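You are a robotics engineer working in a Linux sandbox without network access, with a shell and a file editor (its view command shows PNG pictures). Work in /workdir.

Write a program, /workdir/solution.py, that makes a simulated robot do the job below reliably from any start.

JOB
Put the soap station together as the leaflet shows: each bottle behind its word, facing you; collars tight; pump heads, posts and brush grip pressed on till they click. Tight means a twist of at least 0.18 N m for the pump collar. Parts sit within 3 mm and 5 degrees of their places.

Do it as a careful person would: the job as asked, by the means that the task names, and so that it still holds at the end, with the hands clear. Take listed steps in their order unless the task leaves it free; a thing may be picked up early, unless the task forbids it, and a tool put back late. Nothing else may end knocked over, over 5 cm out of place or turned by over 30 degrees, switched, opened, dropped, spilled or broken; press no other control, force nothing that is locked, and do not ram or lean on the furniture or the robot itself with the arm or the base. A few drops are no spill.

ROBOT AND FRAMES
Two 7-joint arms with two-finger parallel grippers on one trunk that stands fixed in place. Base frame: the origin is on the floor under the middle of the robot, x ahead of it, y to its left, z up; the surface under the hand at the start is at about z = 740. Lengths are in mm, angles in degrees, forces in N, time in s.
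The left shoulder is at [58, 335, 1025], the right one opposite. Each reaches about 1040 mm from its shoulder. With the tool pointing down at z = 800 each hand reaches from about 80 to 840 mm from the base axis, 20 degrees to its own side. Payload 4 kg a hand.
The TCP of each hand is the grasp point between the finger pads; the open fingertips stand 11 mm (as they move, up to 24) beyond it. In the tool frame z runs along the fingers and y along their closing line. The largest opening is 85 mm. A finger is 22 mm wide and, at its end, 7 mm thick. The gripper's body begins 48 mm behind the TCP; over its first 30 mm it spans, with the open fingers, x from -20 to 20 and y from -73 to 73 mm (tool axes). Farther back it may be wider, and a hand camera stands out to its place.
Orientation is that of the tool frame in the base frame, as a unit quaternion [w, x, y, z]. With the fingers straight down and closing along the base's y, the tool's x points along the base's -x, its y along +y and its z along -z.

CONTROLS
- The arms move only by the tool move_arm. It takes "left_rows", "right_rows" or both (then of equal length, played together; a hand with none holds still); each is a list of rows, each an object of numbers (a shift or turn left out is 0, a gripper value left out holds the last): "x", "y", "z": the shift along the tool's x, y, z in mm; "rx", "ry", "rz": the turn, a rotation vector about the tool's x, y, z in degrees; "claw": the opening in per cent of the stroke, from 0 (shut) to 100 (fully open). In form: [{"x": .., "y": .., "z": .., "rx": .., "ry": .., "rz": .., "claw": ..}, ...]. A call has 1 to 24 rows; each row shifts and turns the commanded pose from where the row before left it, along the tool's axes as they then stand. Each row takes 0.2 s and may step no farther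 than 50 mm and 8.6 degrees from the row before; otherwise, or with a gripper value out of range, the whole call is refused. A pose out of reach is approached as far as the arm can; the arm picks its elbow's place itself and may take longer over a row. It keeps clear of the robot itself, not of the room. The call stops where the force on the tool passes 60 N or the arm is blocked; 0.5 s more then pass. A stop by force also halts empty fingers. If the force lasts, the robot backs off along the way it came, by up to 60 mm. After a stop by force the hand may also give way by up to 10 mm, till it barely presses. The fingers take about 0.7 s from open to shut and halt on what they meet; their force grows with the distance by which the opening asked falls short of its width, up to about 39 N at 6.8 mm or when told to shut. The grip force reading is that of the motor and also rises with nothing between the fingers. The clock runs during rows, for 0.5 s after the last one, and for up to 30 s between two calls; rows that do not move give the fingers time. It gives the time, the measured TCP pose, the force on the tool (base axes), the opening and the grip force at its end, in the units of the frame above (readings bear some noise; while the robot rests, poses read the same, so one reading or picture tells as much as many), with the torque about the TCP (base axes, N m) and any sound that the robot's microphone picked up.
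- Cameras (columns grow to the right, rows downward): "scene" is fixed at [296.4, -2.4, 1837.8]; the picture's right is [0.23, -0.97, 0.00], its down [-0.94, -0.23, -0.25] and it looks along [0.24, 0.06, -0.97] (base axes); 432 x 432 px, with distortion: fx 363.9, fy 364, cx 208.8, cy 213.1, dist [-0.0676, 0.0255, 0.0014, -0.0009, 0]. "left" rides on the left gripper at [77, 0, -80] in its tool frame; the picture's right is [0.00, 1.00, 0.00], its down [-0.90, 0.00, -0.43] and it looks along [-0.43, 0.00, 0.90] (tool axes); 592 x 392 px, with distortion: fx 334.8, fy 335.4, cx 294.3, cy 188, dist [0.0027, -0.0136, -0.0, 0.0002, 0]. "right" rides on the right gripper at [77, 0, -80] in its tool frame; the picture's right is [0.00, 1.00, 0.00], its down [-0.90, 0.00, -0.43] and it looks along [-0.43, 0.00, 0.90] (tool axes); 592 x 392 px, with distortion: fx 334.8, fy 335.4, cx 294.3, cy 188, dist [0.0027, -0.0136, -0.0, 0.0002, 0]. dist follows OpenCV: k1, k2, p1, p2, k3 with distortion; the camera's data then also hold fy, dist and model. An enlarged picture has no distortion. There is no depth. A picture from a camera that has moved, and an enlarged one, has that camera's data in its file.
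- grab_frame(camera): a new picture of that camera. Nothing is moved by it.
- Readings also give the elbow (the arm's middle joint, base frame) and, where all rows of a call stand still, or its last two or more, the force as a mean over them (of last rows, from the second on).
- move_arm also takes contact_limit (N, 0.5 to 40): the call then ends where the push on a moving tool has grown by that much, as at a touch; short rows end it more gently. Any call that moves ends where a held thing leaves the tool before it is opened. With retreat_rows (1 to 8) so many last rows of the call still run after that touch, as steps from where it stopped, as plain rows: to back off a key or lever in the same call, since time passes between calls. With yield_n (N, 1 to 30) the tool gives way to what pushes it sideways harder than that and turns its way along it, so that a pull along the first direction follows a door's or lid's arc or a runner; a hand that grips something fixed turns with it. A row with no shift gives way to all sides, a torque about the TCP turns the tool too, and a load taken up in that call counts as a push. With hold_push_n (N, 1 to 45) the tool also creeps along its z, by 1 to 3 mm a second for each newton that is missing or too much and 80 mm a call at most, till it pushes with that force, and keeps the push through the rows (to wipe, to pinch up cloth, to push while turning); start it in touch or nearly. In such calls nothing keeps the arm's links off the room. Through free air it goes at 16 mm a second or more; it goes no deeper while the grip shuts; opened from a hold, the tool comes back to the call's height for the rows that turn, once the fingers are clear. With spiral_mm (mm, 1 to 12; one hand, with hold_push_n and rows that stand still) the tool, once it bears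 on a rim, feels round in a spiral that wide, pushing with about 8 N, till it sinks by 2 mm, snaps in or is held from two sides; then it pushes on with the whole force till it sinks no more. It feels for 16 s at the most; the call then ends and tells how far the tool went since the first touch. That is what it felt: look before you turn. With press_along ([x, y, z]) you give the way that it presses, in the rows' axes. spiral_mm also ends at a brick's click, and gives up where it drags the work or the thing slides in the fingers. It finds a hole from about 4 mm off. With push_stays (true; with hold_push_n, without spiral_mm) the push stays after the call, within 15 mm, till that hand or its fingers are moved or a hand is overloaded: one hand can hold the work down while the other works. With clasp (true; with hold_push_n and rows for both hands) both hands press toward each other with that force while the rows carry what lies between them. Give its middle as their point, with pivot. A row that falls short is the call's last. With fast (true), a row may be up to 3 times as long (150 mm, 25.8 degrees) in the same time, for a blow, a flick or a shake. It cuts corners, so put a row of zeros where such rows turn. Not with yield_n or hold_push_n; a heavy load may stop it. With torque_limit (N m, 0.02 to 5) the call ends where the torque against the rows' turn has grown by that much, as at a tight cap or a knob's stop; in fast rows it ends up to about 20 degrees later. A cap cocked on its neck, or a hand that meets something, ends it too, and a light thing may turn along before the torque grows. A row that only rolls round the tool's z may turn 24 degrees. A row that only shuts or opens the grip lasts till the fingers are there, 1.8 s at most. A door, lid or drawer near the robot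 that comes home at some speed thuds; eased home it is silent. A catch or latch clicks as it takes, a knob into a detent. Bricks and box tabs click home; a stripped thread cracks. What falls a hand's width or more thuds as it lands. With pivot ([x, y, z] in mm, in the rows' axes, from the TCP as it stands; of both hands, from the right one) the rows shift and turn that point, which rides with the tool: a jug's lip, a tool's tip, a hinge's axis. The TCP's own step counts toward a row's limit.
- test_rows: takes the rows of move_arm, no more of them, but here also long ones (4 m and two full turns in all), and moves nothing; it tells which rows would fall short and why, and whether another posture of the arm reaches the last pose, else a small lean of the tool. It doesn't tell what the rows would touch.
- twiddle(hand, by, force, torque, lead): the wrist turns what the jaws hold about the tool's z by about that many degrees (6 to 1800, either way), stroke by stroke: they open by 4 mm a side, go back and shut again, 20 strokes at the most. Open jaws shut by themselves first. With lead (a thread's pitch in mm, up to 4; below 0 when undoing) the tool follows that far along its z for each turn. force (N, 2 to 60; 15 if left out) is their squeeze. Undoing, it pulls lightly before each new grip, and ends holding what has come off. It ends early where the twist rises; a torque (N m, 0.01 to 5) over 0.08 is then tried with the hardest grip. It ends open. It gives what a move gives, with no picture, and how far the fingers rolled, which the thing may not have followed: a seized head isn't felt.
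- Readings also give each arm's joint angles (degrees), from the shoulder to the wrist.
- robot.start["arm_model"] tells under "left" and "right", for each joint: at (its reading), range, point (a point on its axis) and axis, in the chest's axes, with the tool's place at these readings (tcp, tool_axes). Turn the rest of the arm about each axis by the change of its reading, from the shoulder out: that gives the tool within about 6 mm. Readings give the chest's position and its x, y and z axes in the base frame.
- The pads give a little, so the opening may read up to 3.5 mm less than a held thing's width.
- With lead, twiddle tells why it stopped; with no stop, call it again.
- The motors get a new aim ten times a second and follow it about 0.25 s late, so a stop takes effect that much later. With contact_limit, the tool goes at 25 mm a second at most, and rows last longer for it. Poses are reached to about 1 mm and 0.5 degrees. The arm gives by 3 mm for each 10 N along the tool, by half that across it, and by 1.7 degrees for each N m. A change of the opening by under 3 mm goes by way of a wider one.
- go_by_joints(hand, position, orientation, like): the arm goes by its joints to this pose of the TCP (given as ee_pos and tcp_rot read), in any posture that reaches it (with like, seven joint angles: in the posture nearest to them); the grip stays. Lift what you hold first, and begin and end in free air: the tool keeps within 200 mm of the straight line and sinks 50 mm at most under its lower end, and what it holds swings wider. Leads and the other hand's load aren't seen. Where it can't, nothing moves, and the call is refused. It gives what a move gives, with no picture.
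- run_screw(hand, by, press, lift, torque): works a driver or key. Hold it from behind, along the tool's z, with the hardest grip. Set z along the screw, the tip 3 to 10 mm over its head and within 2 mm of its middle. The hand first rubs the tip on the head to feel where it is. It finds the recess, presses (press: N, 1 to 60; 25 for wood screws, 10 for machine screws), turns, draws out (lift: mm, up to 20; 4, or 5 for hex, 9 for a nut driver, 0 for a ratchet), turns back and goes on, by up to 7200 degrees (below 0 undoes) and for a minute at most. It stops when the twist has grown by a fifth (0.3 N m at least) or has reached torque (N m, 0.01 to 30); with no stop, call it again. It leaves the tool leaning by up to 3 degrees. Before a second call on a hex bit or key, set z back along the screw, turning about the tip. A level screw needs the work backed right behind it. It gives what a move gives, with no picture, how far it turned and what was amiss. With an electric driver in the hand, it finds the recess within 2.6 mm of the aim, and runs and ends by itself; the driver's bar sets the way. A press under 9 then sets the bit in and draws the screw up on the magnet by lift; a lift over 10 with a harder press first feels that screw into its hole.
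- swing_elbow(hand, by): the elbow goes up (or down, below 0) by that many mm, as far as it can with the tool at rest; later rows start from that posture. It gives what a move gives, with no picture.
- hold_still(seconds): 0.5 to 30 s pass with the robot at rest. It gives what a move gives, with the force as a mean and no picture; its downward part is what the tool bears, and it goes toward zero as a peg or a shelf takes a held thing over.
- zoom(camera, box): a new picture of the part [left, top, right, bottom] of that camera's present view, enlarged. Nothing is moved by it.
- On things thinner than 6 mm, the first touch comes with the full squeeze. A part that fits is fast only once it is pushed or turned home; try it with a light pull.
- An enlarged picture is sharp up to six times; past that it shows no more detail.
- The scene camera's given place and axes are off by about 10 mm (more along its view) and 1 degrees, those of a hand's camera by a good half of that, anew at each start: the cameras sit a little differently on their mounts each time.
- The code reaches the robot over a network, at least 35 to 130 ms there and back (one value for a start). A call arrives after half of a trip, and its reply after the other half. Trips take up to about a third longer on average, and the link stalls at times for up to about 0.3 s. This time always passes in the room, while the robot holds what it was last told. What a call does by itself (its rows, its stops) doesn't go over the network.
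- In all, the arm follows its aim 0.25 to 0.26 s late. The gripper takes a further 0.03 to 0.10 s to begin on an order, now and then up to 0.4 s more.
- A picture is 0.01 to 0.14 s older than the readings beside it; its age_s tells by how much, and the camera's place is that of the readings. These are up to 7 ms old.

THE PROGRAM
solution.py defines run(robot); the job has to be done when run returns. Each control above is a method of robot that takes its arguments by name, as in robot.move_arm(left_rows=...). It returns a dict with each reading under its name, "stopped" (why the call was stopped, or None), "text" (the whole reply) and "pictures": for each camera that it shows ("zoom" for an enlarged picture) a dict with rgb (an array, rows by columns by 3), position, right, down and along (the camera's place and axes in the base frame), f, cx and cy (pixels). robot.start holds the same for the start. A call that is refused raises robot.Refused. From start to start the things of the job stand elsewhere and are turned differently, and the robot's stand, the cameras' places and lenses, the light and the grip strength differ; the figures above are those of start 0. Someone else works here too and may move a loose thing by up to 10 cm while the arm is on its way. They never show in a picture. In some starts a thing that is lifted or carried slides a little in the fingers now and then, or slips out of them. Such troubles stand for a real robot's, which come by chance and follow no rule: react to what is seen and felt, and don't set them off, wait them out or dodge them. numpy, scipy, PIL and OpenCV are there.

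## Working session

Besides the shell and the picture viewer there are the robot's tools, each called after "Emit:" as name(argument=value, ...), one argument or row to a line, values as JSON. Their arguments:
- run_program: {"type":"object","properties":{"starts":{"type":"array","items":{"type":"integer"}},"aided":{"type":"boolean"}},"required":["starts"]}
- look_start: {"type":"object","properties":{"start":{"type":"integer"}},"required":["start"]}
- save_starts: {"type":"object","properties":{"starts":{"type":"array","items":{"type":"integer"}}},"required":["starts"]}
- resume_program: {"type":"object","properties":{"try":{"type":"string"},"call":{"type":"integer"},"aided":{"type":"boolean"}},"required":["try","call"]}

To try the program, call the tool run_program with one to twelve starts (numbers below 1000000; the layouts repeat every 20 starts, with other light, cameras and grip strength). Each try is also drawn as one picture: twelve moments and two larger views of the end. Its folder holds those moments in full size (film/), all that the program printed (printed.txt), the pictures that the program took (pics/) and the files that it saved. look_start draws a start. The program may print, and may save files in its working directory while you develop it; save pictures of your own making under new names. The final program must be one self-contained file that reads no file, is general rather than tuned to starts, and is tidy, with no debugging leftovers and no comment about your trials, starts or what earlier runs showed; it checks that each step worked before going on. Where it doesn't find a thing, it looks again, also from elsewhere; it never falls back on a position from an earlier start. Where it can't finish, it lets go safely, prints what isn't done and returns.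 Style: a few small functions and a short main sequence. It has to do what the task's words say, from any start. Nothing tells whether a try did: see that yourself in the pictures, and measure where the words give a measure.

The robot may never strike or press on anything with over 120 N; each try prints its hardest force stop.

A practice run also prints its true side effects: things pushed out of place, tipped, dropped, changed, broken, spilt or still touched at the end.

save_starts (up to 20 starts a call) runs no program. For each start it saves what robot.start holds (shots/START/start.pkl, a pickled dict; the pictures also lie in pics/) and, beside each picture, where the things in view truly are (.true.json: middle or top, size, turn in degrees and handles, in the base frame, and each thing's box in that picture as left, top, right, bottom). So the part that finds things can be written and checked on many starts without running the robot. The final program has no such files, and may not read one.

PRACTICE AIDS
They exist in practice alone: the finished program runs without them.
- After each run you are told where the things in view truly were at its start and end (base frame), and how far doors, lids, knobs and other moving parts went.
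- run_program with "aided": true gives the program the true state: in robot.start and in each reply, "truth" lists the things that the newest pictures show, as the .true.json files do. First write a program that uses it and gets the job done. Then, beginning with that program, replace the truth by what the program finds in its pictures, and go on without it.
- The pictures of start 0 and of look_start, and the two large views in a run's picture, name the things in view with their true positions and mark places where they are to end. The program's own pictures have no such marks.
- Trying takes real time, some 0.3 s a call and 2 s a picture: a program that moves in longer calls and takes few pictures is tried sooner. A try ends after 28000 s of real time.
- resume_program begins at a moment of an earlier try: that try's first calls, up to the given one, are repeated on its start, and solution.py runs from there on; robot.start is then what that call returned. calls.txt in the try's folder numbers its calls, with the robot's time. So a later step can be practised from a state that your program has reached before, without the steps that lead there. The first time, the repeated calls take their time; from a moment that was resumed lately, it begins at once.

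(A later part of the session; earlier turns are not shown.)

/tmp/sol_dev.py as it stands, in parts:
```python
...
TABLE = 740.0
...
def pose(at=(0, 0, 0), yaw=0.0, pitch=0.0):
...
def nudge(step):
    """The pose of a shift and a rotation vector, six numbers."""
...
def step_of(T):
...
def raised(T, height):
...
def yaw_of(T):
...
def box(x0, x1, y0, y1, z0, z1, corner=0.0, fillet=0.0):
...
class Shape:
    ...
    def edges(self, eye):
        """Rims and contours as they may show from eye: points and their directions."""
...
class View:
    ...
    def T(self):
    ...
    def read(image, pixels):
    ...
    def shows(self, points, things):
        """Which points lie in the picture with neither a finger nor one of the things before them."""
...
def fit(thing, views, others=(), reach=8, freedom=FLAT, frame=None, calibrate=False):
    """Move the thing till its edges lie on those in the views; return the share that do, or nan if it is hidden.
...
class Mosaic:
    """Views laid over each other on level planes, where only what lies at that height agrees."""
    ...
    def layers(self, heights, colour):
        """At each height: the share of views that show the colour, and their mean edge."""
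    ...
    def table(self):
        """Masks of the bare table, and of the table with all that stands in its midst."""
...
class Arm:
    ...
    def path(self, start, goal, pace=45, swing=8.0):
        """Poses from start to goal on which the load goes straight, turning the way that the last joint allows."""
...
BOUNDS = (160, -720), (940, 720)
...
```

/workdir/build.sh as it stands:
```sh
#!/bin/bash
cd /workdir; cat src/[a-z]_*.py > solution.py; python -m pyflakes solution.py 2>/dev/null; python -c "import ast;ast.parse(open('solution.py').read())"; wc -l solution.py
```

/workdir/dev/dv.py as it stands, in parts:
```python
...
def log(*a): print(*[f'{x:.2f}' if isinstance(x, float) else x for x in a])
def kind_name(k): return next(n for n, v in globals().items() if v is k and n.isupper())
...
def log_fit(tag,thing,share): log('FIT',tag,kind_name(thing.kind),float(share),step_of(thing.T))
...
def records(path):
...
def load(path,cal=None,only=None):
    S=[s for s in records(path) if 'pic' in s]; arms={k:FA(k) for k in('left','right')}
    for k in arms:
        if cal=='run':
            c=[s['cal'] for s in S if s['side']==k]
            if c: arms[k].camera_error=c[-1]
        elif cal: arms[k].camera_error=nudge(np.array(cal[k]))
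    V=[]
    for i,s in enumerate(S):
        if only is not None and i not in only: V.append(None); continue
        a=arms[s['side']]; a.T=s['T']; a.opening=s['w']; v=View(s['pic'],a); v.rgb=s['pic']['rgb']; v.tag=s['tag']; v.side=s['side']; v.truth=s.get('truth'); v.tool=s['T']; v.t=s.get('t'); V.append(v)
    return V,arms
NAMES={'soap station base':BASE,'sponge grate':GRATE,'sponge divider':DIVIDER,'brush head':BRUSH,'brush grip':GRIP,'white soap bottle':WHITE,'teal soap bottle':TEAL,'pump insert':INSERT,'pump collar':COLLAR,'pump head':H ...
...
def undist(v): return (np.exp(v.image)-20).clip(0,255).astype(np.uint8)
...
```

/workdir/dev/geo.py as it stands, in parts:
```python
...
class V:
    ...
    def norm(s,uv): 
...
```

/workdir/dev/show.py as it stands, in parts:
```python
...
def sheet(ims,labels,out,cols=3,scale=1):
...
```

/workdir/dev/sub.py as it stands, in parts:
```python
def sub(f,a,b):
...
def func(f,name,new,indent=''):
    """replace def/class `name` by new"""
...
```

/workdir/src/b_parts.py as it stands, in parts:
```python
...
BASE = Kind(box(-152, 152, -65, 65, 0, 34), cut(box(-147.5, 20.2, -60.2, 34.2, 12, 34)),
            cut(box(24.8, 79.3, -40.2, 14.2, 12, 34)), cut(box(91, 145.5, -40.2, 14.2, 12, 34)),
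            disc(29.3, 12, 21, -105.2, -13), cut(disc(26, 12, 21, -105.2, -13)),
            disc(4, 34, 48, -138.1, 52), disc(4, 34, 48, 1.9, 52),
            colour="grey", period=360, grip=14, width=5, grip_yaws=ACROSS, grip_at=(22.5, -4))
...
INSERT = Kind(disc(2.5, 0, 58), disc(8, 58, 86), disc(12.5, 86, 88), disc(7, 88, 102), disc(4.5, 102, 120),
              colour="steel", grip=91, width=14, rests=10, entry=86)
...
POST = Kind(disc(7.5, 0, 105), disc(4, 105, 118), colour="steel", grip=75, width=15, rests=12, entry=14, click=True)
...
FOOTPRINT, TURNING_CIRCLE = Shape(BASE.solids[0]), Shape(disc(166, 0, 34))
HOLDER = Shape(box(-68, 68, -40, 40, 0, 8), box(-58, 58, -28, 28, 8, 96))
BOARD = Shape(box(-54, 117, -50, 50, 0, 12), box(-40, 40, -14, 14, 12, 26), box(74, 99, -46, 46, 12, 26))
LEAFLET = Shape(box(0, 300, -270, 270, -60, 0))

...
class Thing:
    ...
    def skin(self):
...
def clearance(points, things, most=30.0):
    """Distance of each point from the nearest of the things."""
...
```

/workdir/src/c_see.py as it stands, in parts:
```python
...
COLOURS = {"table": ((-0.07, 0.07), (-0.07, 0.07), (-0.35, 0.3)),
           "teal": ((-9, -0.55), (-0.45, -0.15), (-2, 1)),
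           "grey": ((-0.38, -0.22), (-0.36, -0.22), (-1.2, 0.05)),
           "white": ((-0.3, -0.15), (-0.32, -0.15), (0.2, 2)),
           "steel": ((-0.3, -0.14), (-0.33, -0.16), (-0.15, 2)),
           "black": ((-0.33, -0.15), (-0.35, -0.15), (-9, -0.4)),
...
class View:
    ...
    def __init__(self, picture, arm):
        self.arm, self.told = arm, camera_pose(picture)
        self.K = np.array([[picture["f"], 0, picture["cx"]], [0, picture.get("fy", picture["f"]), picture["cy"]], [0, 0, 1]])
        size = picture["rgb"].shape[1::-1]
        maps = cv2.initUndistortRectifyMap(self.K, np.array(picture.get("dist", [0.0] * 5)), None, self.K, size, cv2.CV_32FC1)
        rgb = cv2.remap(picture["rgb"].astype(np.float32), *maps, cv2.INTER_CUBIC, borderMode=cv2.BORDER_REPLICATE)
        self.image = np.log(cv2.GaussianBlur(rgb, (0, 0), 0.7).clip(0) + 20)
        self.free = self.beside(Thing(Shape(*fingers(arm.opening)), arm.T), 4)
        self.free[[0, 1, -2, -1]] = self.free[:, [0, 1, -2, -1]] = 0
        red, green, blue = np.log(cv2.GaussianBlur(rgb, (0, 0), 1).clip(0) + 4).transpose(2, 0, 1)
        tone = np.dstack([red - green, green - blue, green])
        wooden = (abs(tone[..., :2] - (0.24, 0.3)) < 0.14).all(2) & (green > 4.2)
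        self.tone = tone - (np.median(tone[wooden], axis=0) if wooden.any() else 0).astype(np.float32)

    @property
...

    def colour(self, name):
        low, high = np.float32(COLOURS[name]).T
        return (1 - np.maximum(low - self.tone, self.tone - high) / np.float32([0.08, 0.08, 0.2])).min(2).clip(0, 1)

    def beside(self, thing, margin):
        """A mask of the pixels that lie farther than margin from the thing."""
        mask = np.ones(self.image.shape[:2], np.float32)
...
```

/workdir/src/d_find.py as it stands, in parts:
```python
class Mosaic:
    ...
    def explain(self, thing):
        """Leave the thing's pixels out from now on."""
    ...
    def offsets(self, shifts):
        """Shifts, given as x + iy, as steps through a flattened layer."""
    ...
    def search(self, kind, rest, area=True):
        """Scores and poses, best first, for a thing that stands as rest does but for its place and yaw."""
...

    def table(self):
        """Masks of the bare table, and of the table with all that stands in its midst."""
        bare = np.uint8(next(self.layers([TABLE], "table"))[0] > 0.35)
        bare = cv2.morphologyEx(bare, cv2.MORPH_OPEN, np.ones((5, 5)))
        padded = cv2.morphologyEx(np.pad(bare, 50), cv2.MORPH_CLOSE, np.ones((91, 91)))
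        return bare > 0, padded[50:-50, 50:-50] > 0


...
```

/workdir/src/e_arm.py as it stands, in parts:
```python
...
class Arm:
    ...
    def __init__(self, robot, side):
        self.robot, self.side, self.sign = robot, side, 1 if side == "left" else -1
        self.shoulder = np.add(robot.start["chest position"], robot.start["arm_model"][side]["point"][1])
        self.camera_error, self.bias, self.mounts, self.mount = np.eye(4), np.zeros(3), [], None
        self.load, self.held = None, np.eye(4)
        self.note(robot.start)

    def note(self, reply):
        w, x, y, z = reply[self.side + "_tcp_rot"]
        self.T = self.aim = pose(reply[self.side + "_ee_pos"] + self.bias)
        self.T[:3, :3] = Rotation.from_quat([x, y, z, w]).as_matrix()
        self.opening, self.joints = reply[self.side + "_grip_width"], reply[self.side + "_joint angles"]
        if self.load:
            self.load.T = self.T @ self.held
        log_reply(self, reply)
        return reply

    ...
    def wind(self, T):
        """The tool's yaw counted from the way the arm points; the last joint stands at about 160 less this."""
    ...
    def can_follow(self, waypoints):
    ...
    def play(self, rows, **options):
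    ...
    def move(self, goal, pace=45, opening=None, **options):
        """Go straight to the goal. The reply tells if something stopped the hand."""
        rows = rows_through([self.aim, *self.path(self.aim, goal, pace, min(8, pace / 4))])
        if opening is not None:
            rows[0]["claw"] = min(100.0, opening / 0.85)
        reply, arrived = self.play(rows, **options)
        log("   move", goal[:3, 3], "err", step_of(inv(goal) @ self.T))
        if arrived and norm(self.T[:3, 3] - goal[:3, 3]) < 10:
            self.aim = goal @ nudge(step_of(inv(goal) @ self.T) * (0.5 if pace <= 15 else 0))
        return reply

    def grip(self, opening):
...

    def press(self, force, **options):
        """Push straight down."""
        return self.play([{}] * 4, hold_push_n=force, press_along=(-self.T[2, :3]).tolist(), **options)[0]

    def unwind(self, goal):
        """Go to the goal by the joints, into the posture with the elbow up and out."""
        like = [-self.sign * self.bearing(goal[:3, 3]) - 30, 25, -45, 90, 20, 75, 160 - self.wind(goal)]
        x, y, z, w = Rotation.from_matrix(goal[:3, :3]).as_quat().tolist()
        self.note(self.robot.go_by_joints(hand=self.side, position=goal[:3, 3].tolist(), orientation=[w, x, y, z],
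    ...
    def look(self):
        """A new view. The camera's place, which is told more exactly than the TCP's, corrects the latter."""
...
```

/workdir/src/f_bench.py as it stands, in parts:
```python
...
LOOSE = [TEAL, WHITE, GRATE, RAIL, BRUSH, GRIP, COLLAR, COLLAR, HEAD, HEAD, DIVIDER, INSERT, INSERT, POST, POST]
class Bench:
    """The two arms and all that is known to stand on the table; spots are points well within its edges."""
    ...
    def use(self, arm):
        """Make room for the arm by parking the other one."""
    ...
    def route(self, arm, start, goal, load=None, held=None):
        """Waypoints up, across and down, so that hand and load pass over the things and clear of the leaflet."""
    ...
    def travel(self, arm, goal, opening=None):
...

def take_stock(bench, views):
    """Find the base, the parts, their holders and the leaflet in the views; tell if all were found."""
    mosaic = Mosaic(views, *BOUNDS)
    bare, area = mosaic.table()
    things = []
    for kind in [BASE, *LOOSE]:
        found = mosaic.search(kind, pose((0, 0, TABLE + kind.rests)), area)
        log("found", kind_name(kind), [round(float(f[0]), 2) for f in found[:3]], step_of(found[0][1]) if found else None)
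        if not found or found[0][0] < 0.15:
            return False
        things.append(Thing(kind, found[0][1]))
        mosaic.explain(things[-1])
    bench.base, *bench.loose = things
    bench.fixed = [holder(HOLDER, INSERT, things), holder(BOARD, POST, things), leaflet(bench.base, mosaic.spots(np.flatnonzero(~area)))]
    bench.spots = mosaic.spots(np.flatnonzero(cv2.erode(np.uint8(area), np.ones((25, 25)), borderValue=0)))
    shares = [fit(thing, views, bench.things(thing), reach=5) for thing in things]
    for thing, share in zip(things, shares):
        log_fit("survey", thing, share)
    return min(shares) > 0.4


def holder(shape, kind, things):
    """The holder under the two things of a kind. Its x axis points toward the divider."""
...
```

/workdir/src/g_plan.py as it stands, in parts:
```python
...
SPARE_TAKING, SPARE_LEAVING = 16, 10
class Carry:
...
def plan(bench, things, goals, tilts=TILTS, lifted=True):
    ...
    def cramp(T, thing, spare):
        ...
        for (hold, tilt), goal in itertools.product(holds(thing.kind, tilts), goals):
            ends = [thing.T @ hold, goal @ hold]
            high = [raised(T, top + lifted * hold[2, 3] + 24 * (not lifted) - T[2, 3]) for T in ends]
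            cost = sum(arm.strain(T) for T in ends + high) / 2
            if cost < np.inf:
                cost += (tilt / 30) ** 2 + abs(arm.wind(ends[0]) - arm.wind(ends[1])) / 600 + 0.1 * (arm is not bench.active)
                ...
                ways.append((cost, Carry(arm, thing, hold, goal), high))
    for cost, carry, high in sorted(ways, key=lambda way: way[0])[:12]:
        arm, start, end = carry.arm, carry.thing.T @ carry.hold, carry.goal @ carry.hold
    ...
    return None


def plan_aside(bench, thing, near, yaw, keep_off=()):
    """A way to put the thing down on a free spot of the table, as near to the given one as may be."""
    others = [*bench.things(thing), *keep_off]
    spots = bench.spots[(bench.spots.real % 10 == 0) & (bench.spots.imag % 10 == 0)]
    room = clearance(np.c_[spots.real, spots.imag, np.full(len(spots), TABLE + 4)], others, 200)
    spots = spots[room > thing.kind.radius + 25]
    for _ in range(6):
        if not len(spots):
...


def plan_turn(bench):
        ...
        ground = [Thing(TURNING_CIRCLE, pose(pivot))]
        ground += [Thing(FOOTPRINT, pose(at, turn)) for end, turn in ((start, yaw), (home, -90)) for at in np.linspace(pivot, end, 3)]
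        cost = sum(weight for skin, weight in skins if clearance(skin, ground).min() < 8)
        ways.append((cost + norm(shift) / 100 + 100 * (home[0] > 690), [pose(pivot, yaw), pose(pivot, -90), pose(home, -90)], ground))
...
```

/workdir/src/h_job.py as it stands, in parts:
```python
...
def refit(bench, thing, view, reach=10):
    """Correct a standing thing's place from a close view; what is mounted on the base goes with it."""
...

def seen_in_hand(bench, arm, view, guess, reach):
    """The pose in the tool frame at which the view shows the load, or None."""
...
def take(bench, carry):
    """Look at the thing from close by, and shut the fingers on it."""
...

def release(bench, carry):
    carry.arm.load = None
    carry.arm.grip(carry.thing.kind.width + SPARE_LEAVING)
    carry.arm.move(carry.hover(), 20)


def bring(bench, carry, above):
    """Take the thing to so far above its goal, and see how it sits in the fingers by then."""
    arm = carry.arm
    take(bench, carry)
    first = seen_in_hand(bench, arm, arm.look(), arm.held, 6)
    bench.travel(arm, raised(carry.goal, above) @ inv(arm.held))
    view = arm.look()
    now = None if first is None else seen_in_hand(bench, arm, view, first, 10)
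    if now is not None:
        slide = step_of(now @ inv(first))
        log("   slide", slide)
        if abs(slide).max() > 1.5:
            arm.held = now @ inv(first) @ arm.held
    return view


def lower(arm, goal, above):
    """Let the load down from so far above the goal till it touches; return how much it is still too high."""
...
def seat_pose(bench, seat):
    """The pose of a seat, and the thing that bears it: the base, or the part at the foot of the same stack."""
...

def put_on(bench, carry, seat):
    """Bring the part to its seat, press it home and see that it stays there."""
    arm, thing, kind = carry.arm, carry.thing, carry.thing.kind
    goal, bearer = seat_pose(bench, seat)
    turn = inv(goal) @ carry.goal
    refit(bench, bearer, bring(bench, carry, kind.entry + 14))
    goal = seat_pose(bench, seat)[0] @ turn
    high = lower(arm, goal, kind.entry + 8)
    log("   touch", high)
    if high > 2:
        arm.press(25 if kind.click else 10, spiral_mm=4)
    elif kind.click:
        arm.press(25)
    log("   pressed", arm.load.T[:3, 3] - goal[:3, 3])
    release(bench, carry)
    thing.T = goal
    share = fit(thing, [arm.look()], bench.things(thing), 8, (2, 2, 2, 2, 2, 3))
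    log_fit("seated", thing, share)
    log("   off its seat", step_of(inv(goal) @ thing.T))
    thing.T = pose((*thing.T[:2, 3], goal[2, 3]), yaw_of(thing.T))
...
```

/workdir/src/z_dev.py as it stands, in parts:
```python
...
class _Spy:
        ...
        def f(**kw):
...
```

```bash
cd /workdir && cat > /tmp/a.py <<'EOF'
import sys; sys.path.insert(0,'/workdir/dev')
from dv import *
ims=[]
for run in ('011_start40','011_start44'):
    V,arms=load(f'runs/{run}/snaps.pk','run',range(18)); V=V[:18]
    print({t['name']:(t['centre'],t['size'],t['yaw']) for v in V for t in v.truth or [] if t['name'] not in NAMES})
    m=Mosaic(V,*BOUNDS); bare,area=m.table()
    tot=0
    for v in V:
        plane=np.array([[2,0,m.low.real],[0,2,m.low.imag],[0,0,TABLE],[0,0,1]])
        tot=tot+cv2.warpPerspective(np.dstack([undist(v),np.ones_like(v.free)])*v.free[...,None],v.K@inv(v.T)[:3]@plane,m.size,flags=cv2.INTER_LINEAR|cv2.WARP_INVERSE_MAP)
    im=(tot[...,:3]/(tot[...,3:]+1e-3)).astype(np.uint8); print('cover',np.percentile(tot[...,3][area],[1,10,50]))
    sh=next(m.layers([TABLE],'table'))[0]
    im2=np.dstack([sh*255,sh*255,area*255]).astype(np.uint8)
    ims+=[im,im2]
sheet(ims,range(4),'/tmp/m.png',4)
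EOF
python /tmp/a.py
```

```text
{'post holder': ([597.0, -243.0, 753.0], [170.0, 100.0, 26.0], -94.0)}
cover [0. 2. 5.]
{'pump holder': ([520.0, 178.0, 788.0], [136.0, 80.0, 96.0], -92.0)}
cover [1. 2. 5.]
```

View /tmp/m.png

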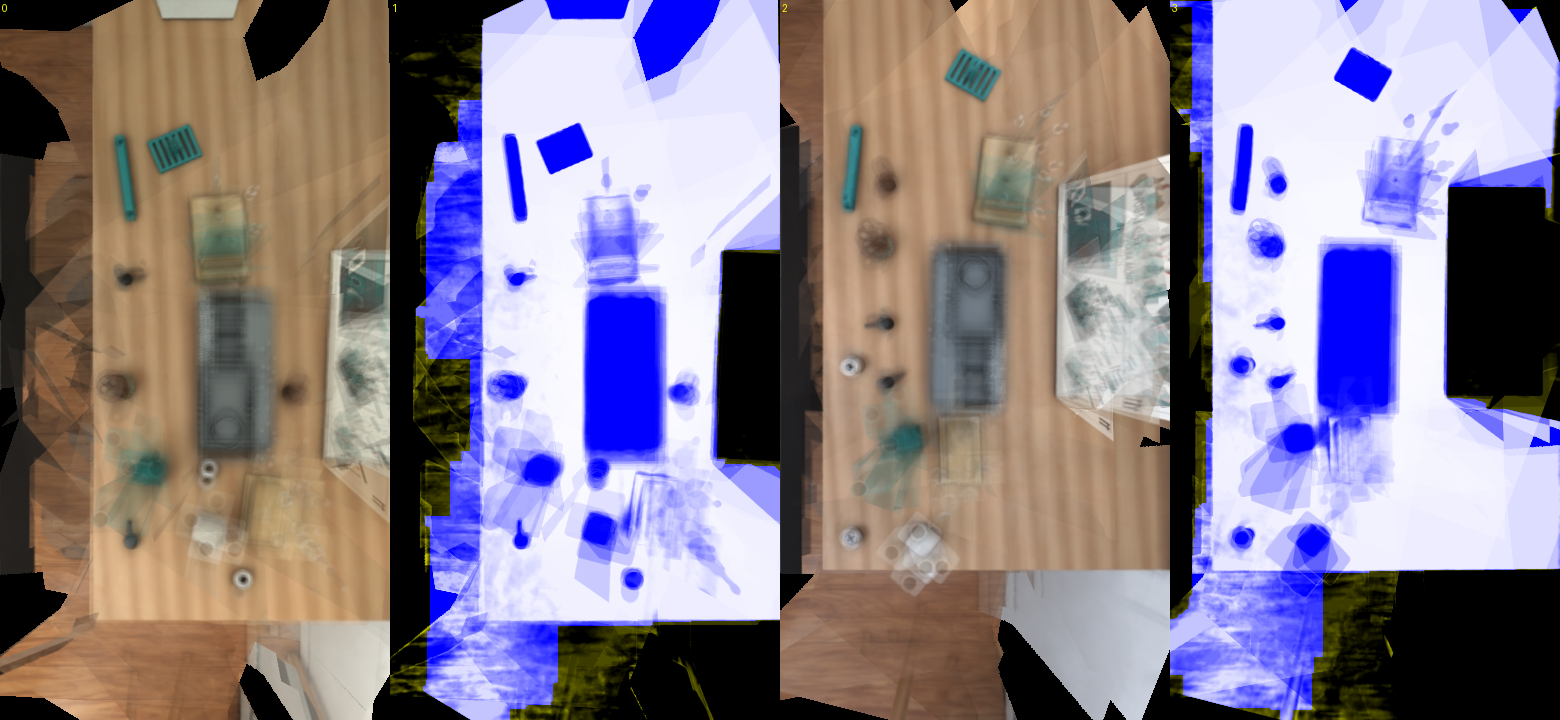

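```bash
cd /workdir && python - <<'EOF'
import sys; sys.path.insert(0,'dev')
from sub import *
sub('b_parts.py','box(0, 300, -270, 270, -60, 0)','box(0, 300, -215, 215, -60, 2)')
func('d_find.py','table','''
    def table(self):
        """The share of views that show bare table, and a mask of the table with all that stands in its midst."""
        share = next(self.layers([TABLE], "table"))[0]
        bare = cv2.morphologyEx(np.uint8(share > 0.35), cv2.MORPH_OPEN, np.ones((5, 5)))
        return share, cv2.morphologyEx(np.pad(bare, 50), cv2.MORPH_CLOSE, np.ones((91, 91)))[50:-50, 50:-50] > 0
''','    ')
func('f_bench.py','take_stock','''
def take_stock(bench, views):
    """Find the base, the parts, their holders and the leaflet in the views; tell if all were found."""
    mosaic = Mosaic(views, *BOUNDS)
    bare, area = mosaic.table()
    things = []
    for kind in [BASE, *LOOSE]:
        found = mosaic.search(kind, pose((0, 0, TABLE + kind.rests)), area)
        log("found", kind_name(kind), [round(float(f[0]), 2) for f in found[:3]], step_of(found[0][1]) if found else None)
        if not found or found[0][0] < 0.15:
            return False
        things.append(Thing(kind, found[0][1]))
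        mosaic.explain(things[-1])
    bench.base, *bench.loose = things
    bench.fixed = [holder(HOLDER, INSERT, things), holder(BOARD, POST, things), leaflet(mosaic, bare, bench.base)]
    bench.spots = free_spots(mosaic, bare, things)
    shares = [fit(thing, views, bench.things(thing), reach=5) for thing in things]
    for thing, share in zip(things, shares):
        log_fit("survey", thing, share)
    return all(share > 0.4 for share in shares)
''')
func('f_bench.py','leaflet','''
def leaflet(mosaic, bare, base):
    """The leaflet leans back from the line behind the base beyond which no table shows."""
    spots = mosaic.spots(np.arange(bare.size))
    cells = np.flatnonzero(abs(spots - base.T[:2, 3] @ (1, 1j) - 210) < 140)
    line, yaws = 1j * np.arange(-230, 231, 10), np.arange(-12, 13, 2)
    scores = []
    for turn in np.exp(1j * np.radians(yaws)):
        before, behind = (bare.take(mosaic.offsets((line + side) * turn)[:, None] + cells, mode="clip") for side in (-3, 3))
        scores.append(np.where(abs(line) < 215, 1, -1) @ (before - behind))
    yaw, cell = np.unravel_index(np.argmax(scores), np.shape(scores))
    log("leaflet", spots[cells[cell]], yaws[yaw], float(np.max(scores) / 43))
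    return Thing(LEAFLET, pose((spots[cells[cell]].real, spots[cells[cell]].imag, TABLE), yaws[yaw], -65))


def free_spots(mosaic, bare, things):
    """Spots of bare table that lie among the things, and so well within its edges."""
    among = np.zeros(bare.shape, np.uint8)
    corners = (np.concatenate([thing.skin[:, :2] for thing in things]) - BOUNDS[0]) / mosaic.CELL
    cv2.fillConvexPoly(among, cv2.convexHull(corners.astype(np.int32)), 1)
    spots = mosaic.spots(np.flatnonzero(cv2.erode(among * (bare > 0.3), np.ones((15, 15)))))
    return spots[(spots.real % 10 == 0) & (spots.imag % 10 == 0)]
''')
sub('g_plan.py','''    spots = bench.spots[(bench.spots.real % 10 == 0) & (bench.spots.imag % 10 == 0)]
    room = clearance(np.c_[spots.real, spots.imag, np.full(len(spots), TABLE + 4)], others, 200)
    spots = spots[room > thing.kind.radius + 25]
''','''    room = clearance(np.c_[bench.spots.real, bench.spots.imag, np.full(len(bench.spots), TABLE + 4)], others, 200)
    spots = bench.spots[room > thing.kind.radius + 25]
''')
sub('g_plan.py','''        ground += [Thing(FOOTPRINT, pose(at, turn)) for end, turn in ((start, yaw), (home, -90)) for at in np.linspace(pivot, end, 3)]
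''','''        ground += [Thing(FOOTPRINT, T) for T in (pose((pivot + start) / 2, yaw), pose(home, -90))]
''')
s=open('src/g_plan.py').read(); i=s.index('    for cost, carry, high in sorted'); j=s.index('def plan_aside')
open('src/g_plan.py','w').write(s[:i]+'''    ways = sorted((way for way in ways if way[0] < np.inf), key=lambda way: way[0])
    for arm in dict.fromkeys(carry.arm for _, carry, _ in ways):
        bench.use(arm)
        for cost, carry, high in [way for way in ways if way[1].arm is arm][:8]:
            start, end = carry.thing.T @ carry.hold, carry.goal @ carry.hold
            if arm.can_follow(bench.route(arm, arm.aim, start) + ([*high, end] if lifted else [end, high[1]])):
                log("PLAN", kind_name(carry.thing.kind), arm.side, cost, "tilt", np.degrees(np.arcsin(start[2, 0])), "winds", arm.wind(start), arm.wind(end), "cramp", cramp(start, carry.thing, SPARE_TAKING), cramp(end, carry.thing, SPARE_LEAVING))
                return carry
    return None


'''+s[j:])
sub('e_arm.py','''        if arrived and norm(self.T[:3, 3] - goal[:3, 3]) < 10:
            self.aim = goal @ nudge(step_of(inv(goal) @ self.T) * (0.5 if pace <= 15 else 0))
''','''        miss = step_of(inv(goal) @ self.T)
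        if arrived and norm(miss) < 3:
            self.aim = goal @ nudge(miss * (0.5 if pace <= 15 else 0.2))
''')
func('e_arm.py','press','''
    def press(self, force, **options):
        """Push straight down, then ease off."""
        down = -self.T[2, :3]
        reply, _ = self.play([{}] * 4, hold_push_n=force, press_along=down.tolist(), **options)
        self.play([dict(zip("xyz", (-0.55 * max(0, reply[self.side + "_force"][2]) * down).tolist()))])
        return reply
''','    ')
sub('e_arm.py','''        self.opening, self.joints =''','''        self.clicks += "snap" in reply.get("text", "")
        self.opening, self.joints =''')
sub('e_arm.py','self.load, self.held = None, np.eye(4)','self.load, self.held, self.clicks = None, np.eye(4), 0')
func('h_job.py','seen_in_hand','''
def seen_in_hand(bench, arm, view, guess, reach, freedom=(4, 0.5, 4, 0.5, 4, 2)):
    """The pose in the tool frame at which the view shows the load, and how well it fits there."""
    seen = Thing(arm.load.kind, arm.T @ guess)
    share = fit(seen, [view], bench.things(arm.load), reach, freedom, frame=arm.T)
    log_fit("hand", seen, share)
    log("   in hand against the model", step_of(inv(arm.T) @ seen.T @ inv(arm.held)))
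    return inv(arm.T) @ seen.T, share
''')
func('h_job.py','bring','''
def bring(bench, carry, above):
    """Take the thing to so far above its goal, and see if it has slid in the fingers on the way."""
    arm = carry.arm
    take(bench, carry)
    first, _ = seen_in_hand(bench, arm, arm.look(), arm.held, 6)
    bench.travel(arm, raised(carry.goal, above) @ inv(arm.held))
    view = arm.look()
    unmoved = seen_in_hand(bench, arm, view, first, 3, [0.3] * 6)[1]
    now, share = seen_in_hand(bench, arm, view, first, 12)
    log("   slide", step_of(now @ inv(first)), float(unmoved), float(share))
    if share > unmoved + 0.15:
        arm.held = now @ inv(first) @ arm.held
    return view
''')
func('h_job.py','put_on','''
def put_on(bench, carry, seat):
    """Bring the part to its seat, press it home and see that it stays there."""
    arm, thing, kind = carry.arm, carry.thing, carry.thing.kind
    goal, bearer = seat_pose(bench, seat)
    turn, clicks = inv(goal) @ carry.goal, arm.clicks
    refit(bench, bearer, bring(bench, carry, kind.entry + 14))
    goal = seat_pose(bench, seat)[0] @ turn
    high = lower(arm, goal, kind.entry + 8)
    log("   touch", high)
    if arm.clicks == clicks and (kind.click or high > 2):
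        arm.press(25 if kind.click else 10, **({"spiral_mm": 4} if high > 5 else {}))
        log("   pressed", arm.load.T[:3, 3] - goal[:3, 3])
    release(bench, carry)
    share = fit(thing, [arm.look()], bench.things(thing), 10, (2, 2, 2, 2, 2, 3))
    log_fit("seated", thing, share)
    log("   off its seat", step_of(inv(goal) @ thing.T))
    thing.T = pose((*thing.T[:2, 3], goal[2, 3]), yaw_of(thing.T))
''')
func('h_job.py','release','''
def release(bench, carry):
    arm, kind = carry.arm, carry.thing.kind
    arm.load = None
    arm.grip(kind.width + SPARE_LEAVING)
    arm.move(raised(arm.aim, kind.height - kind.grip + 12), 20)
''')
EOF
cat > /tmp/a.py <<'EOF'
import sys; sys.path.insert(0,'/workdir/dev')
from dv import *
import cProfile,pstats
for run in ('011_start40','011_start44'):
    V,arms=load(f'runs/{run}/snaps.pk','run',range(18)); V=V[:18]
    class B: 
        base=None;loose=mounted=fixed=[]
        things=Bench.things
    b=B(); sol_dev.log_fit=lambda *a:0
    sol_dev.log=lambda *a: print(*a) if a[0]=='leaflet' else 0
    pr=cProfile.Profile(); pr.enable(); print(take_stock(b,V),len(b.spots)); pr.disable()
pstats.Stats(pr).sort_stats('cumtime').print_stats(14)
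EOF
python /tmp/a.py | cut -c1-150 | grep -v "^$"
```

```text
Traceback (most recent call last):
  File "/tmp/a.py", line 11, in <module>
    pr=cProfile.Profile(); pr.enable(); print(take_stock(b,V),len(b.spots)); pr.disable()
                                                                  ^^^^^^^
AttributeError: 'B' object has no attribute 'spots'
```

```bash
cd /workdir && sed -i "s/sol_dev.log=lambda \*a: print(\*a) if a\[0\]=='leaflet' else 0/pass/; s/,len(b.spots))/)/" /tmp/a.py && python /tmp/a.py | cut -c1-150 | grep -v "^$" | head -20; python - <<'EOF'
import sys; sys.path.insert(0,'/workdir/dev')
from dv import *
print([ (r['side'],step_of(r['cal'])[:3].round(1).tolist()) for r in records('runs/011_start40/snaps.pk') if 'pic' in r][-2:])
EOF
```

```text
found BASE [0.54, 0.27, 0.25] [622.  32. 740.  -0.  -0. -90.]
found TEAL [0.31, 0.1, 0.08] [462.  218.  740.    0.    0.    5.7]
found WHITE [0.29, 0.15, 0.14] [574.   332.   740.     0.     0.    17.09]
found GRATE [0.67, 0.36, 0.3] [ 508.   -422.    740.      0.      0.     67.38]
found RAIL [0.8, 0.41, 0.33] [ 412.   -362.    740.      0.      0.     81.93]
found BRUSH [0.34, 0.13, 0.1] [406.  52. 740.   0.   0.   0.]
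found GRIP [0.42, 0.13, 0.11] [736.  64. 740.   0.   0.   0.]
found COLLAR [0.4, 0.38, 0.21] [574. 224. 740.   0.   0.   0.]
found COLLAR [0.38, 0.21, 0.18] [640. 432. 740.   0.   0.   0.]
found HEAD [0.4, 0.17, 0.14] [ 412.   -164.    740.      0.      0.     81.02]
found HEAD [0.17, 0.1, 0.1] [420.   358.   740.     0.     0.    -2.57]
found DIVIDER [0.59, 0.33, 0.32] [ 600.   -186.    752.      0.      0.     86.77]
found INSERT [0.14, 0.14, 0.09] [682. 322. 750.   0.   0.   0.]
False
found BASE [0.65, 0.29, 0.26] [532. -62. 740.   0.   0.  92.]
found TEAL [0.65, 0.08, 0.07] [418.   156.   740.     0.     0.    79.74]
found WHITE [0.68, 0.1, 0.1] [446.   358.   740.     0.     0.    39.87]
found GRATE [0.67, 0.34, 0.27] [ 544.   -568.    740.      0.      0.    120.57]
found RAIL [0.75, 0.42, 0.33] [ 308.   -382.    740.      0.      0.     93.98]
found BRUSH [0.49, 0.13, 0.09] [ 364. -226.  740.    0.    0.    0.]
[('right', [2.3, -3.8, -0.5]), ('right', [2.3, -3.8, -0.5])]
```

```bash
cd /workdir && python - <<'EOF'
s=open('dev/dv.py').read()
s=s.replace("""            if c: arms[k].camera_error=c[-1]
""","""            if c and abs(c[-1]-np.eye(4)).max()>0: arms[k].camera_error=c[-1]
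            else:
                l=[l for l in open(path.replace('snaps.pk','log.txt')) if 'calibrate '+k in l]
                if l: arms[k].camera_error=nudge(np.array(l[-1].split('[')[2].split(']')[0].split(),float))
""")
open('dev/dv.py','w').write(s)
EOF
python /tmp/a.py | cut -c1-150 | grep -v "^$\|^found"
```

```text
leaflet (812-4j) 2 0.60
True
leaflet (712-136j) 0 0.71
True
         3935306 function calls (3935210 primitive calls) in 34.791 seconds
   Ordered by: cumulative time
   List reduced from 267 to 14 due to restriction <14>
   ncalls  tottime  percall  cumtime  percall filename:lineno(function)
        1    0.002    0.002   34.791   34.791 /tmp/sol_dev.py:744(take_stock)
       16    0.890    0.056   17.312    1.082 /tmp/sol_dev.py:463(search)
       50    1.194    0.024   14.527    0.291 /tmp/sol_dev.py:445(layers)
       16    0.013    0.001   14.448    0.903 /tmp/sol_dev.py:400(fit)
      576    0.033    0.000   11.140    0.019 /tmp/sol_dev.py:379(visible_edges)
      592    0.529    0.001    9.309    0.016 /tmp/sol_dev.py:365(unhidden)
      576    0.022    0.000    9.269    0.016 /tmp/sol_dev.py:341(shows)
     6399    0.101    0.000    8.616    0.001 /tmp/sol_dev.py:267(clearance)
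    23525    0.042    0.000    8.209    0.000 /tmp/sol_dev.py:269(<genexpr>)
      306    2.990    0.010    7.896    0.026 /tmp/sol_dev.py:319(colour)
    47607    5.789    0.000    5.789    0.000 {method 'reduce' of 'numpy.ufunc' objects}
      783    0.582    0.001    5.137    0.007 {built-in method builtins.sum}
     6705    0.017    0.000    4.928    0.001 {method 'min' of 'numpy.ndarray' objects}
```

```bash
cd /workdir && python - <<'EOF'
import sys; sys.path.insert(0,'dev')
from sub import *
sub('c_see.py','''        tone = np.dstack([red - green, green - blue, green])
        wooden = (abs(tone[..., :2] - (0.24, 0.3)) < 0.14).all(2) & (green > 4.2)
        self.tone = tone - (np.median(tone[wooden], axis=0) if wooden.any() else 0).astype(np.float32)
''','''        wooden = (abs(red - green - 0.24) < 0.14) & (abs(green - blue - 0.3) < 0.14) & (green > 4.2)
        self.tones = [tone - np.median(tone[wooden] if wooden.any() else tone) for tone in (red - green, green - blue, green)]
''')
func('c_see.py','colour','''
    def colour(self, name):
        outside = [np.maximum(low - tone, tone - high) / margin
                   for tone, (low, high), margin in zip(self.tones, COLOURS[name], (0.08, 0.08, 0.2))]
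        return (1 - np.max(outside, axis=0)).clip(0, 1)
''','    ')
EOF
python /tmp/a.py | cut -c1-150 | grep -v "^$\|^found" | head -5; ./build.sh
```

```text
leaflet (812-4j) 2 0.60
True
leaflet (712-136j) 0 0.71
True
         3936224 function calls (3936128 primitive calls) in 17.547 seconds
1197 solution.py
```

Emit:
run_program(
  starts=[40,41,43,58],
  aided=true,
)

```text
start 40: the program ran to its end; ended at 727 s after 355 calls; force stops 0; side effects: none; picture: runs/013_start40/film.png
truly, at the start (base frame, mm): soap station base middle [623.0, 30.0, 764.0], turned -90.0 degrees; white soap bottle middle [574.0, 335.0, 795.0], turned 15.0 degrees; pump insert middle [680.0, 325.0, 810.0], turned 97.0 degrees; teal soap bottle middle [463.0, 220.0, 795.0], turned -170.0 degrees; pump insert middle [687.0, 265.0, 810.0], turned 97.0 degrees; sponge divider middle [601.0, -188.0, 783.0], turned -94.0 degrees; sponge grate middle [510.0, -423.0, 754.0], turned -113.0 degrees; brush head middle [408.0, 51.0, 762.0], turned 24.0 degrees; cloth rail middle [413.0, -363.0, 746.0], turned 82.0 degrees; pump collar middle [639.0, 431.0, 749.0], turned -13.0 degrees; pump head middle [429.0, -166.0, 749.0], turned 79.0 degrees; rail post middle [597.0, -248.0, 811.0], turned 86.0 degrees; pump collar middle [573.0, 223.0, 749.0], turned 167.0 degrees; pump head middle [426.0, 346.0, 749.0], turned -5.0 degrees; rail post middle [593.0, -301.0, 811.0], turned 86.0 degrees; brush grip middle [736.0, 63.0, 756.0], turned 121.0 degrees
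truly, at the end (base frame, mm): soap station base middle [623.0, 30.0, 764.0], turned -90.0 degrees; white soap bottle middle [610.0, -22.0, 807.0], turned -89.0 degrees; teal soap bottle middle [609.0, -87.0, 807.0], turned -90.0 degrees; pump insert middle [610.0, -22.0, 836.0], turned 71.0 degrees; sponge divider middle [609.0, 90.0, 783.0], turned -90.0 degrees; sponge grate middle [611.0, 45.0, 766.0], turned -90.0 degrees; brush head middle [610.0, 133.0, 774.0], turned 34.0 degrees; cloth rail middle [675.0, 99.0, 885.0], turned 90.0 degrees; pump collar middle [609.0, -87.0, 858.0], turned -56.0 degrees; pump head middle [595.0, -85.0, 894.0], turned -98.0 degrees; rail post middle [675.0, 168.0, 833.0], turned 120.0 degrees; pump collar middle [610.0, -22.0, 858.0], turned 151.0 degrees; pump head middle [596.0, -22.0, 894.0], turned -90.0 degrees; rail post middle [675.0, 28.0, 833.0], turned 114.0 degrees; brush grip middle [610.0, 133.0, 802.0], turned 56.0 degrees

start 41: the program ran to its end; ended at 771 s after 369 calls; force stops 0; side effects: none; picture: runs/013_start41/film.png
truly, at the start (base frame, mm): soap station base middle [554.0, 12.0, 764.0], turned -93.0 degrees; white soap bottle middle [353.0, 459.0, 795.0], turned -76.0 degrees; pump insert middle [563.0, 367.0, 810.0], turned 90.0 degrees; teal soap bottle middle [452.0, 297.0, 795.0], turned 45.0 degrees; pump insert middle [563.0, 307.0, 810.0], turned 90.0 degrees; sponge divider middle [510.0, -196.0, 783.0], turned -99.0 degrees; sponge grate middle [463.0, -458.0, 754.0], turned -154.0 degrees; brush head middle [322.0, 6.0, 762.0], turned 82.0 degrees; cloth rail middle [384.0, -98.0, 746.0], turned 161.0 degrees; pump collar middle [691.0, 216.0, 749.0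], turned 149.0 degrees; pump head middle [439.0, 97.0, 749.0], turned 133.0 degrees; rail post middle [500.0, -255.0, 811.0], turned 81.0 degrees; pump collar middle [325.0, 322.0, 749.0], turned -130.0 degrees; pump head middle [443.0, 177.0, 749.0], turned 10.0 degrees; rail post middle [491.0, -308.0, 811.0], turned 81.0 degrees; brush grip middle [583.0, -388.0, 756.0], turned 50.0 degrees
truly, at the end (base frame, mm): soap station base middle [555.0, 12.0, 764.0], turned -93.0 degrees; white soap bottle middle [540.0, -39.0, 807.0], turned -93.0 degrees; pump insert middle [537.0, -105.0, 836.0], turned 46.0 degrees; teal soap bottle middle [537.0, -105.0, 807.0], turned -92.0 degrees; pump insert middle [540.0, -38.0, 836.0], turned 68.0 degrees; sponge divider middle [544.0, 73.0, 794.0], turned -93.0 degrees; sponge grate middle [543.0, 29.0, 766.0], turned -93.0 degrees; brush head middle [545.0, 117.0, 774.0], turned 109.0 degrees; cloth rail middle [610.0, 77.0, 885.0], turned 87.0 degrees; pump collar middle [537.0, -105.0, 858.0], turned 110.0 degrees; pump head middle [526.0, -36.0, 894.0], turned -99.0 degrees; rail post middle [607.0, 8.0, 833.0], turned 107.0 degrees; pump collar middle [540.0, -39.0, 858.0], turned -175.0 degrees; pump head middle [522.0, -105.0, 894.0], turned -89.0 degrees; rail post middle [614.0, 147.0, 833.0], turned 103.0 degrees; brush grip middle [545.0, 117.0, 802.0], turned 98.0 degrees

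start 43: the program crashed; ended at 633 s after 319 calls; force stops 0; side effects: none; picture: runs/013_start43/film.png
truly, at the start (base frame, mm): soap station base middle [549.0, 114.0, 764.0], turned 79.0 degrees; white soap bottle middle [441.0, 507.0, 795.0], turned -60.0 degrees; pump insert middle [646.0, 444.0, 810.0], turned 88.0 degrees; teal soap bottle middle [523.0, 335.0, 795.0], turned -93.0 degrees; pump insert middle [644.0, 384.0, 810.0], turned 88.0 degrees; sponge divider middle [519.0, -108.0, 783.0], turned -92.0 degrees; sponge grate middle [391.0, -362.0, 754.0], turned 156.0 degrees; brush head middle [404.0, 57.0, 762.0], turned -113.0 degrees; cloth rail middle [355.0, -183.0, 746.0], turned -107.0 degrees; pump collar middle [551.0, 414.0, 749.0], turned 73.0 degrees; pump head middle [376.0, 465.0, 749.0], turned -2.0 degrees; rail post middle [517.0, -168.0, 811.0], turned 88.0 degrees; pump collar middle [381.0, -17.0, 749.0], turned 129.0 degrees; pump head middle [339.0, 366.0, 749.0], turned 160.0 degrees; rail post middle [515.0, -221.0, 811.0], turned 88.0 degrees; brush grip middle [388.0, 177.0, 756.0], turned -166.0 degrees
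truly, at the end (base frame, mm): soap station base middle [551.0, 114.0, 764.0], turned -90.0 degrees; white soap bottle middle [538.0, 62.0, 807.0], turned -90.0 degrees; pump insert middle [538.0, 62.0, 836.0], turned 43.0 degrees; teal soap bottle middle [538.0, -5.0, 807.0], turned -90.0 degrees; pump insert middle [538.0, -4.0, 836.0], turned 42.0 degrees; sponge divider middle [538.0, 174.0, 783.0], turned -90.0 degrees; sponge grate middle [540.0, 131.0, 766.0], turned 90.0 degrees; brush head middle [537.0, 220.0, 774.0], turned -82.0 degrees; cloth rail middle [355.0, -183.0, 746.0], turned -107.0 degrees; pump collar middle [538.0, 62.0, 864.0], turned 30.0 degrees; pump head middle [376.0, 465.0, 749.0], turned -2.0 degrees; rail post middle [517.0, -168.0, 811.0], turned 88.0 degrees; pump collar middle [538.0, -5.0, 858.0], turned 4.0 degrees; pump head middle [339.0, 366.0, 749.0], turned 160.0 degrees; rail post middle [515.0, -221.0, 811.0], turned 88.0 degrees; brush grip middle [537.0, 220.0, 802.0], turned -147.0 degrees
truly, parts that move: pizza box lid flap turns from 90 (shut) to 0 (open) degrees: 0 at the start, 0 to 0 on the way, 0 at the end
Traceback (most recent call last):
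  File "solution.py", line 1197, in run
    t0 = time.process_time(); _run(_Spy(robot)); log('cpu', time.process_time() - t0)
                              ~~~~^^^^^^^^^^^^^
  File "solution.py", line 1163, in run
    persist(bench, tighten, bench.mounted[-1])
    ~~~~~~~^^^^^^^^^^^^^^^^^^^^^^^^^^^^^^^^^^^
  File "solution.py", line 1079, in persist
    if step(bench, *details):
       ~~~~^^^^^^^^^^^^^^^^^
  File "solution.py", line 1144, in tighten
    raise Unfinished("I can't reach the collar to turn it")
<run_path>.Unfinished: I can't reach the collar to turn it

start 58: the program ran to its end; ended at 719 s after 355 calls; force stops 0; side effects: none; picture: runs/013_start58/film.png
truly, at the start (base frame, mm): soap station base middle [472.0, 58.0, 764.0], turned -92.0 degrees; white soap bottle middle [316.0, 440.0, 795.0], turned 86.0 degrees; pump insert middle [519.0, 357.0, 810.0], turned 97.0 degrees; teal soap bottle middle [431.0, 261.0, 795.0], turned -90.0 degrees; pump insert middle [526.0, 297.0, 810.0], turned 97.0 degrees; sponge divider middle [612.0, -191.0, 783.0], turned -125.0 degrees; sponge grate middle [390.0, -402.0, 754.0], turned 36.0 degrees; brush head middle [421.0, -197.0, 762.0], turned -168.0 degrees; cloth rail middle [312.0, -200.0, 746.0], turned 123.0 degrees; pump collar middle [339.0, -82.0, 749.0], turned 52.0 degrees; pump head middle [334.0, 218.0, 749.0], turned 14.0 degrees; rail post middle [578.0, -240.0, 811.0], turned 55.0 degrees; pump collar middle [355.0, 79.0, 749.0], turned 109.0 degrees; pump head middle [425.0, -264.0, 749.0], turned 104.0 degrees; rail post middle [548.0, -283.0, 811.0], turned 55.0 degrees; brush grip middle [495.0, -375.0, 756.0], turned -170.0 degrees
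truly, at the end (base frame, mm): soap station base middle [471.0, 59.0, 764.0], turned -91.0 degrees; white soap bottle middle [457.0, 8.0, 807.0], turned -90.0 degrees; teal soap bottle middle [456.0, -59.0, 807.0], turned -90.0 degrees; sponge divider middle [458.0, 119.0, 783.0], turned -91.0 degrees; sponge grate middle [459.0, 75.0, 766.0], turned 89.0 degrees; brush head middle [461.0, 165.0, 774.0], turned -136.0 degrees; cloth rail middle [524.0, 126.0, 885.0], turned 89.0 degrees; pump collar middle [456.0, -59.0, 858.0], turned 52.0 degrees; pump head middle [441.0, -59.0, 894.0], turned -86.0 degrees; rail post middle [523.0, 56.0, 833.0], turned 81.0 degrees; pump collar middle [457.0, 8.0, 858.0], turned 87.0 degrees; pump head middle [442.0, 9.0, 894.0], turned -95.0 degrees; rail post middle [525.0, 196.0, 833.0], turned 89.0 degrees; brush grip middle [461.0, 165.0, 802.0], turned -121.0 degrees; pump holder middle [523.0, 327.0, 788.0], turned -83.0 degrees; pizza box lid flap middle [455.0, -653.0, 741.0], turned to 0.0 degrees (shut 90.0, open 0.0)
truly, parts that move: pizza box lid flap turns from 90 (shut) to 0 (open) degrees: 0 at the start, 0 to 0 on the way, 0 at the end
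```

```bash
cd /workdir; echo "--- 41 divider"; V=1 W=260 dev/lg.py 013_start41 0 999 | awk '/STEP sponge divider/,/STEP brush head/' | sed 's/ j \[[^]]*\]//' | grep -v "test\|picture"; echo "--- 43"; W=330 dev/lg.py 013_start43 625 999 | tail -12; V=1 dev/lg.py 013_start43 600 999 | grep " [lr] \[" | tail -3
```

```text
--- 41 divider
150 STEP sponge divider
150 PLAN DIVIDER right 1.38 tilt 30.00 winds 206.82 223.10 cramp 0.24 0.03
152 r [542.7 28.2 911.8] F [-0.1 0. -0.3] w 21.90
152 move [542.9 28.6 912.5] err [-0.2 0.5 0.7 0. 0. 0. ]
154 r [499.4 -194.9 912. ] F [-0.1 0.3 -0.2] w 21.90
154 move [500.5 -195.3 912.5] err [-1.3 -0.2 -0.2 0. -0. -0. ]
155 r [499.7 -194.6 852.9] F [0.1 0.5 0.6] w 21.90
155 move [500.5 -195.3 852.3] err [-0.5 -0.5 -1. -0.1 0. -0.2]
155 FIT refit DIVIDER 0.84 [509.3 -196.8 783. ] yaw 80.6 tilt 0.0 | off [-0.7 -0.8 0. ] true yaw -99.00 tilt 0
156 r [500.8 -195.9 845.9] F [-0.1 -1. -0.4] w 21.90
156 move [500.5 -195.4 846.3] err [0.2 0.4 0.5 -0. 0. -0.3]
158 r [502.1 -194.9 823.7] F [-0.5 -0.6 -0.4] w 21.90
158 move [500.5 -195.4 823.3] err [1.6 -0.8 0.4 -0.3 -0.1 0.2]
160 r [502.2 -195. 823.5] F [0.4 0.4 1. ] w 6.00
160 FIT hand DIVIDER 0.93 [509.1 -196.8 781.8] yaw 80.3 tilt 0.5 | off [-0.9 -0.8 -1.2] true yaw -100.00 tilt 0
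160 in hand against the model [-0.3 0.1 1.1 -0. -0.5 -0.1]
162 r [501.3 -196.1 959.9] F [0. 0.1 -1.3] w 6.00
162 move [501.1 -195.5 959.6] err [0.4 0.5 -0.2 0.3 0. -0. ]
165 r [537.2 71.9 956.7] F [-0.2 0.7 -0.5] w 6.00
165 move [536.1 71.9 959.6] err [-0.5 -0.1 3. 0.2 0.2 0.2]
166 r [534.4 72.5 862.4] F [-0.1 0.3 0. ] w 6.00
166 move [536.1 71.9 859.5] err [-0. -0.6 -3.4 0.2 -0.1 -0.3]
166 FIT hand DIVIDER 0.83 [541.7 72.2 821. ] yaw 87.7 tilt 0.6 | off [-0.3 -0.8 -1. ] true yaw -92.00 tilt 0
166 in hand against the model [-0.3 0.2 1.1 -0.1 -0.5 -0. ]
166 FIT hand DIVIDER 0.83 [541.9 72.3 820.6] yaw 87.6 tilt 0.6 | off [-0.1 -0.7 -1.4] true yaw -92.00 tilt 0
166 in hand against the model [-0.3 0.1 1.6 -0. -0.5 0.1]
166 slide [-0. 0. 0.5 -0. 0. 0.2] 0.83 0.83
166 FIT refit BASE 0.80 [553.6 10.8 764. ] yaw -92.6 tilt 0.0 | off [-0.4 -1.2 0. ] true yaw -93.00 tilt 0
168 r [535.7 71.1 853.1] F [0.3 0.4 0. ] w 6.00
168 move [536. 71.6 853.5] err [-0.4 0.5 0.3 -0.2 -0.1 0.2]
169 r [534.6 71.7 845.5] F [1.1 0. 0.1] w 6.00 ["TOUCH's line, as far along as the tool got"]
169 move [536. 71.6 820.5] err [11.3 -0. -22.3 -0.2 -0.2 0.2]
169 touch 21.92
178 r [541.9 72.2 832.5] F [0.6 0. 0.5] w 6.00 ['the right tool went since the first touch: [6.2, 0.1, -12.5]', 'it sank and bears again, or is held from two sides; the commanded pose is now the measured one']
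178 r [542. 72.3 832.5] F [-0.2 -0.1 0.5] w 6.00
178 pressed [-0.1 0.2 8.6]
179 r [541.9 72.3 832.4] F [-1.1 -0.4 0.1] w 15.90
181 r [541.1 71.7 861. ] F [-0.2 0.3 -0.3] w 15.90
181 move [542. 72.3 861.5] err [-1. 0.6 0.1 0. 0.1 0. ]
181 FIT seated DIVIDER 0.91 [544.2 71.2 791.9] yaw 87.5 tilt 4.2 | off [2.2 -1.8 -2.1] true yaw -93.00 tilt 15
181 off its seat [-0.1 1.3 8.9 4.2 0.2 0.1]
181 STEP brush head
--- 43
633 FIT again 0.25 COLLAR 0.97 [738.7 201. 749. ] yaw -0.0 tilt 0.0 | off [200.7 139. -115. ] true yaw 30.00 tilt 0
624 l [542.7 154.2 1082.4] F [0.4 0.6 0.1] w 84.60 j [29 25 15 68 -7 83 -86]
628 l [542.4 32.4 1089.5] F [0.7 -0.2 0.2] w 84.60 j [26 30 -12 59 7 84 18]
633 l [464.2 69.9 1082.9] F [-0.5 -0.4 0.3] w 84.60 j [9 28 -41 69 18 89 132]
```

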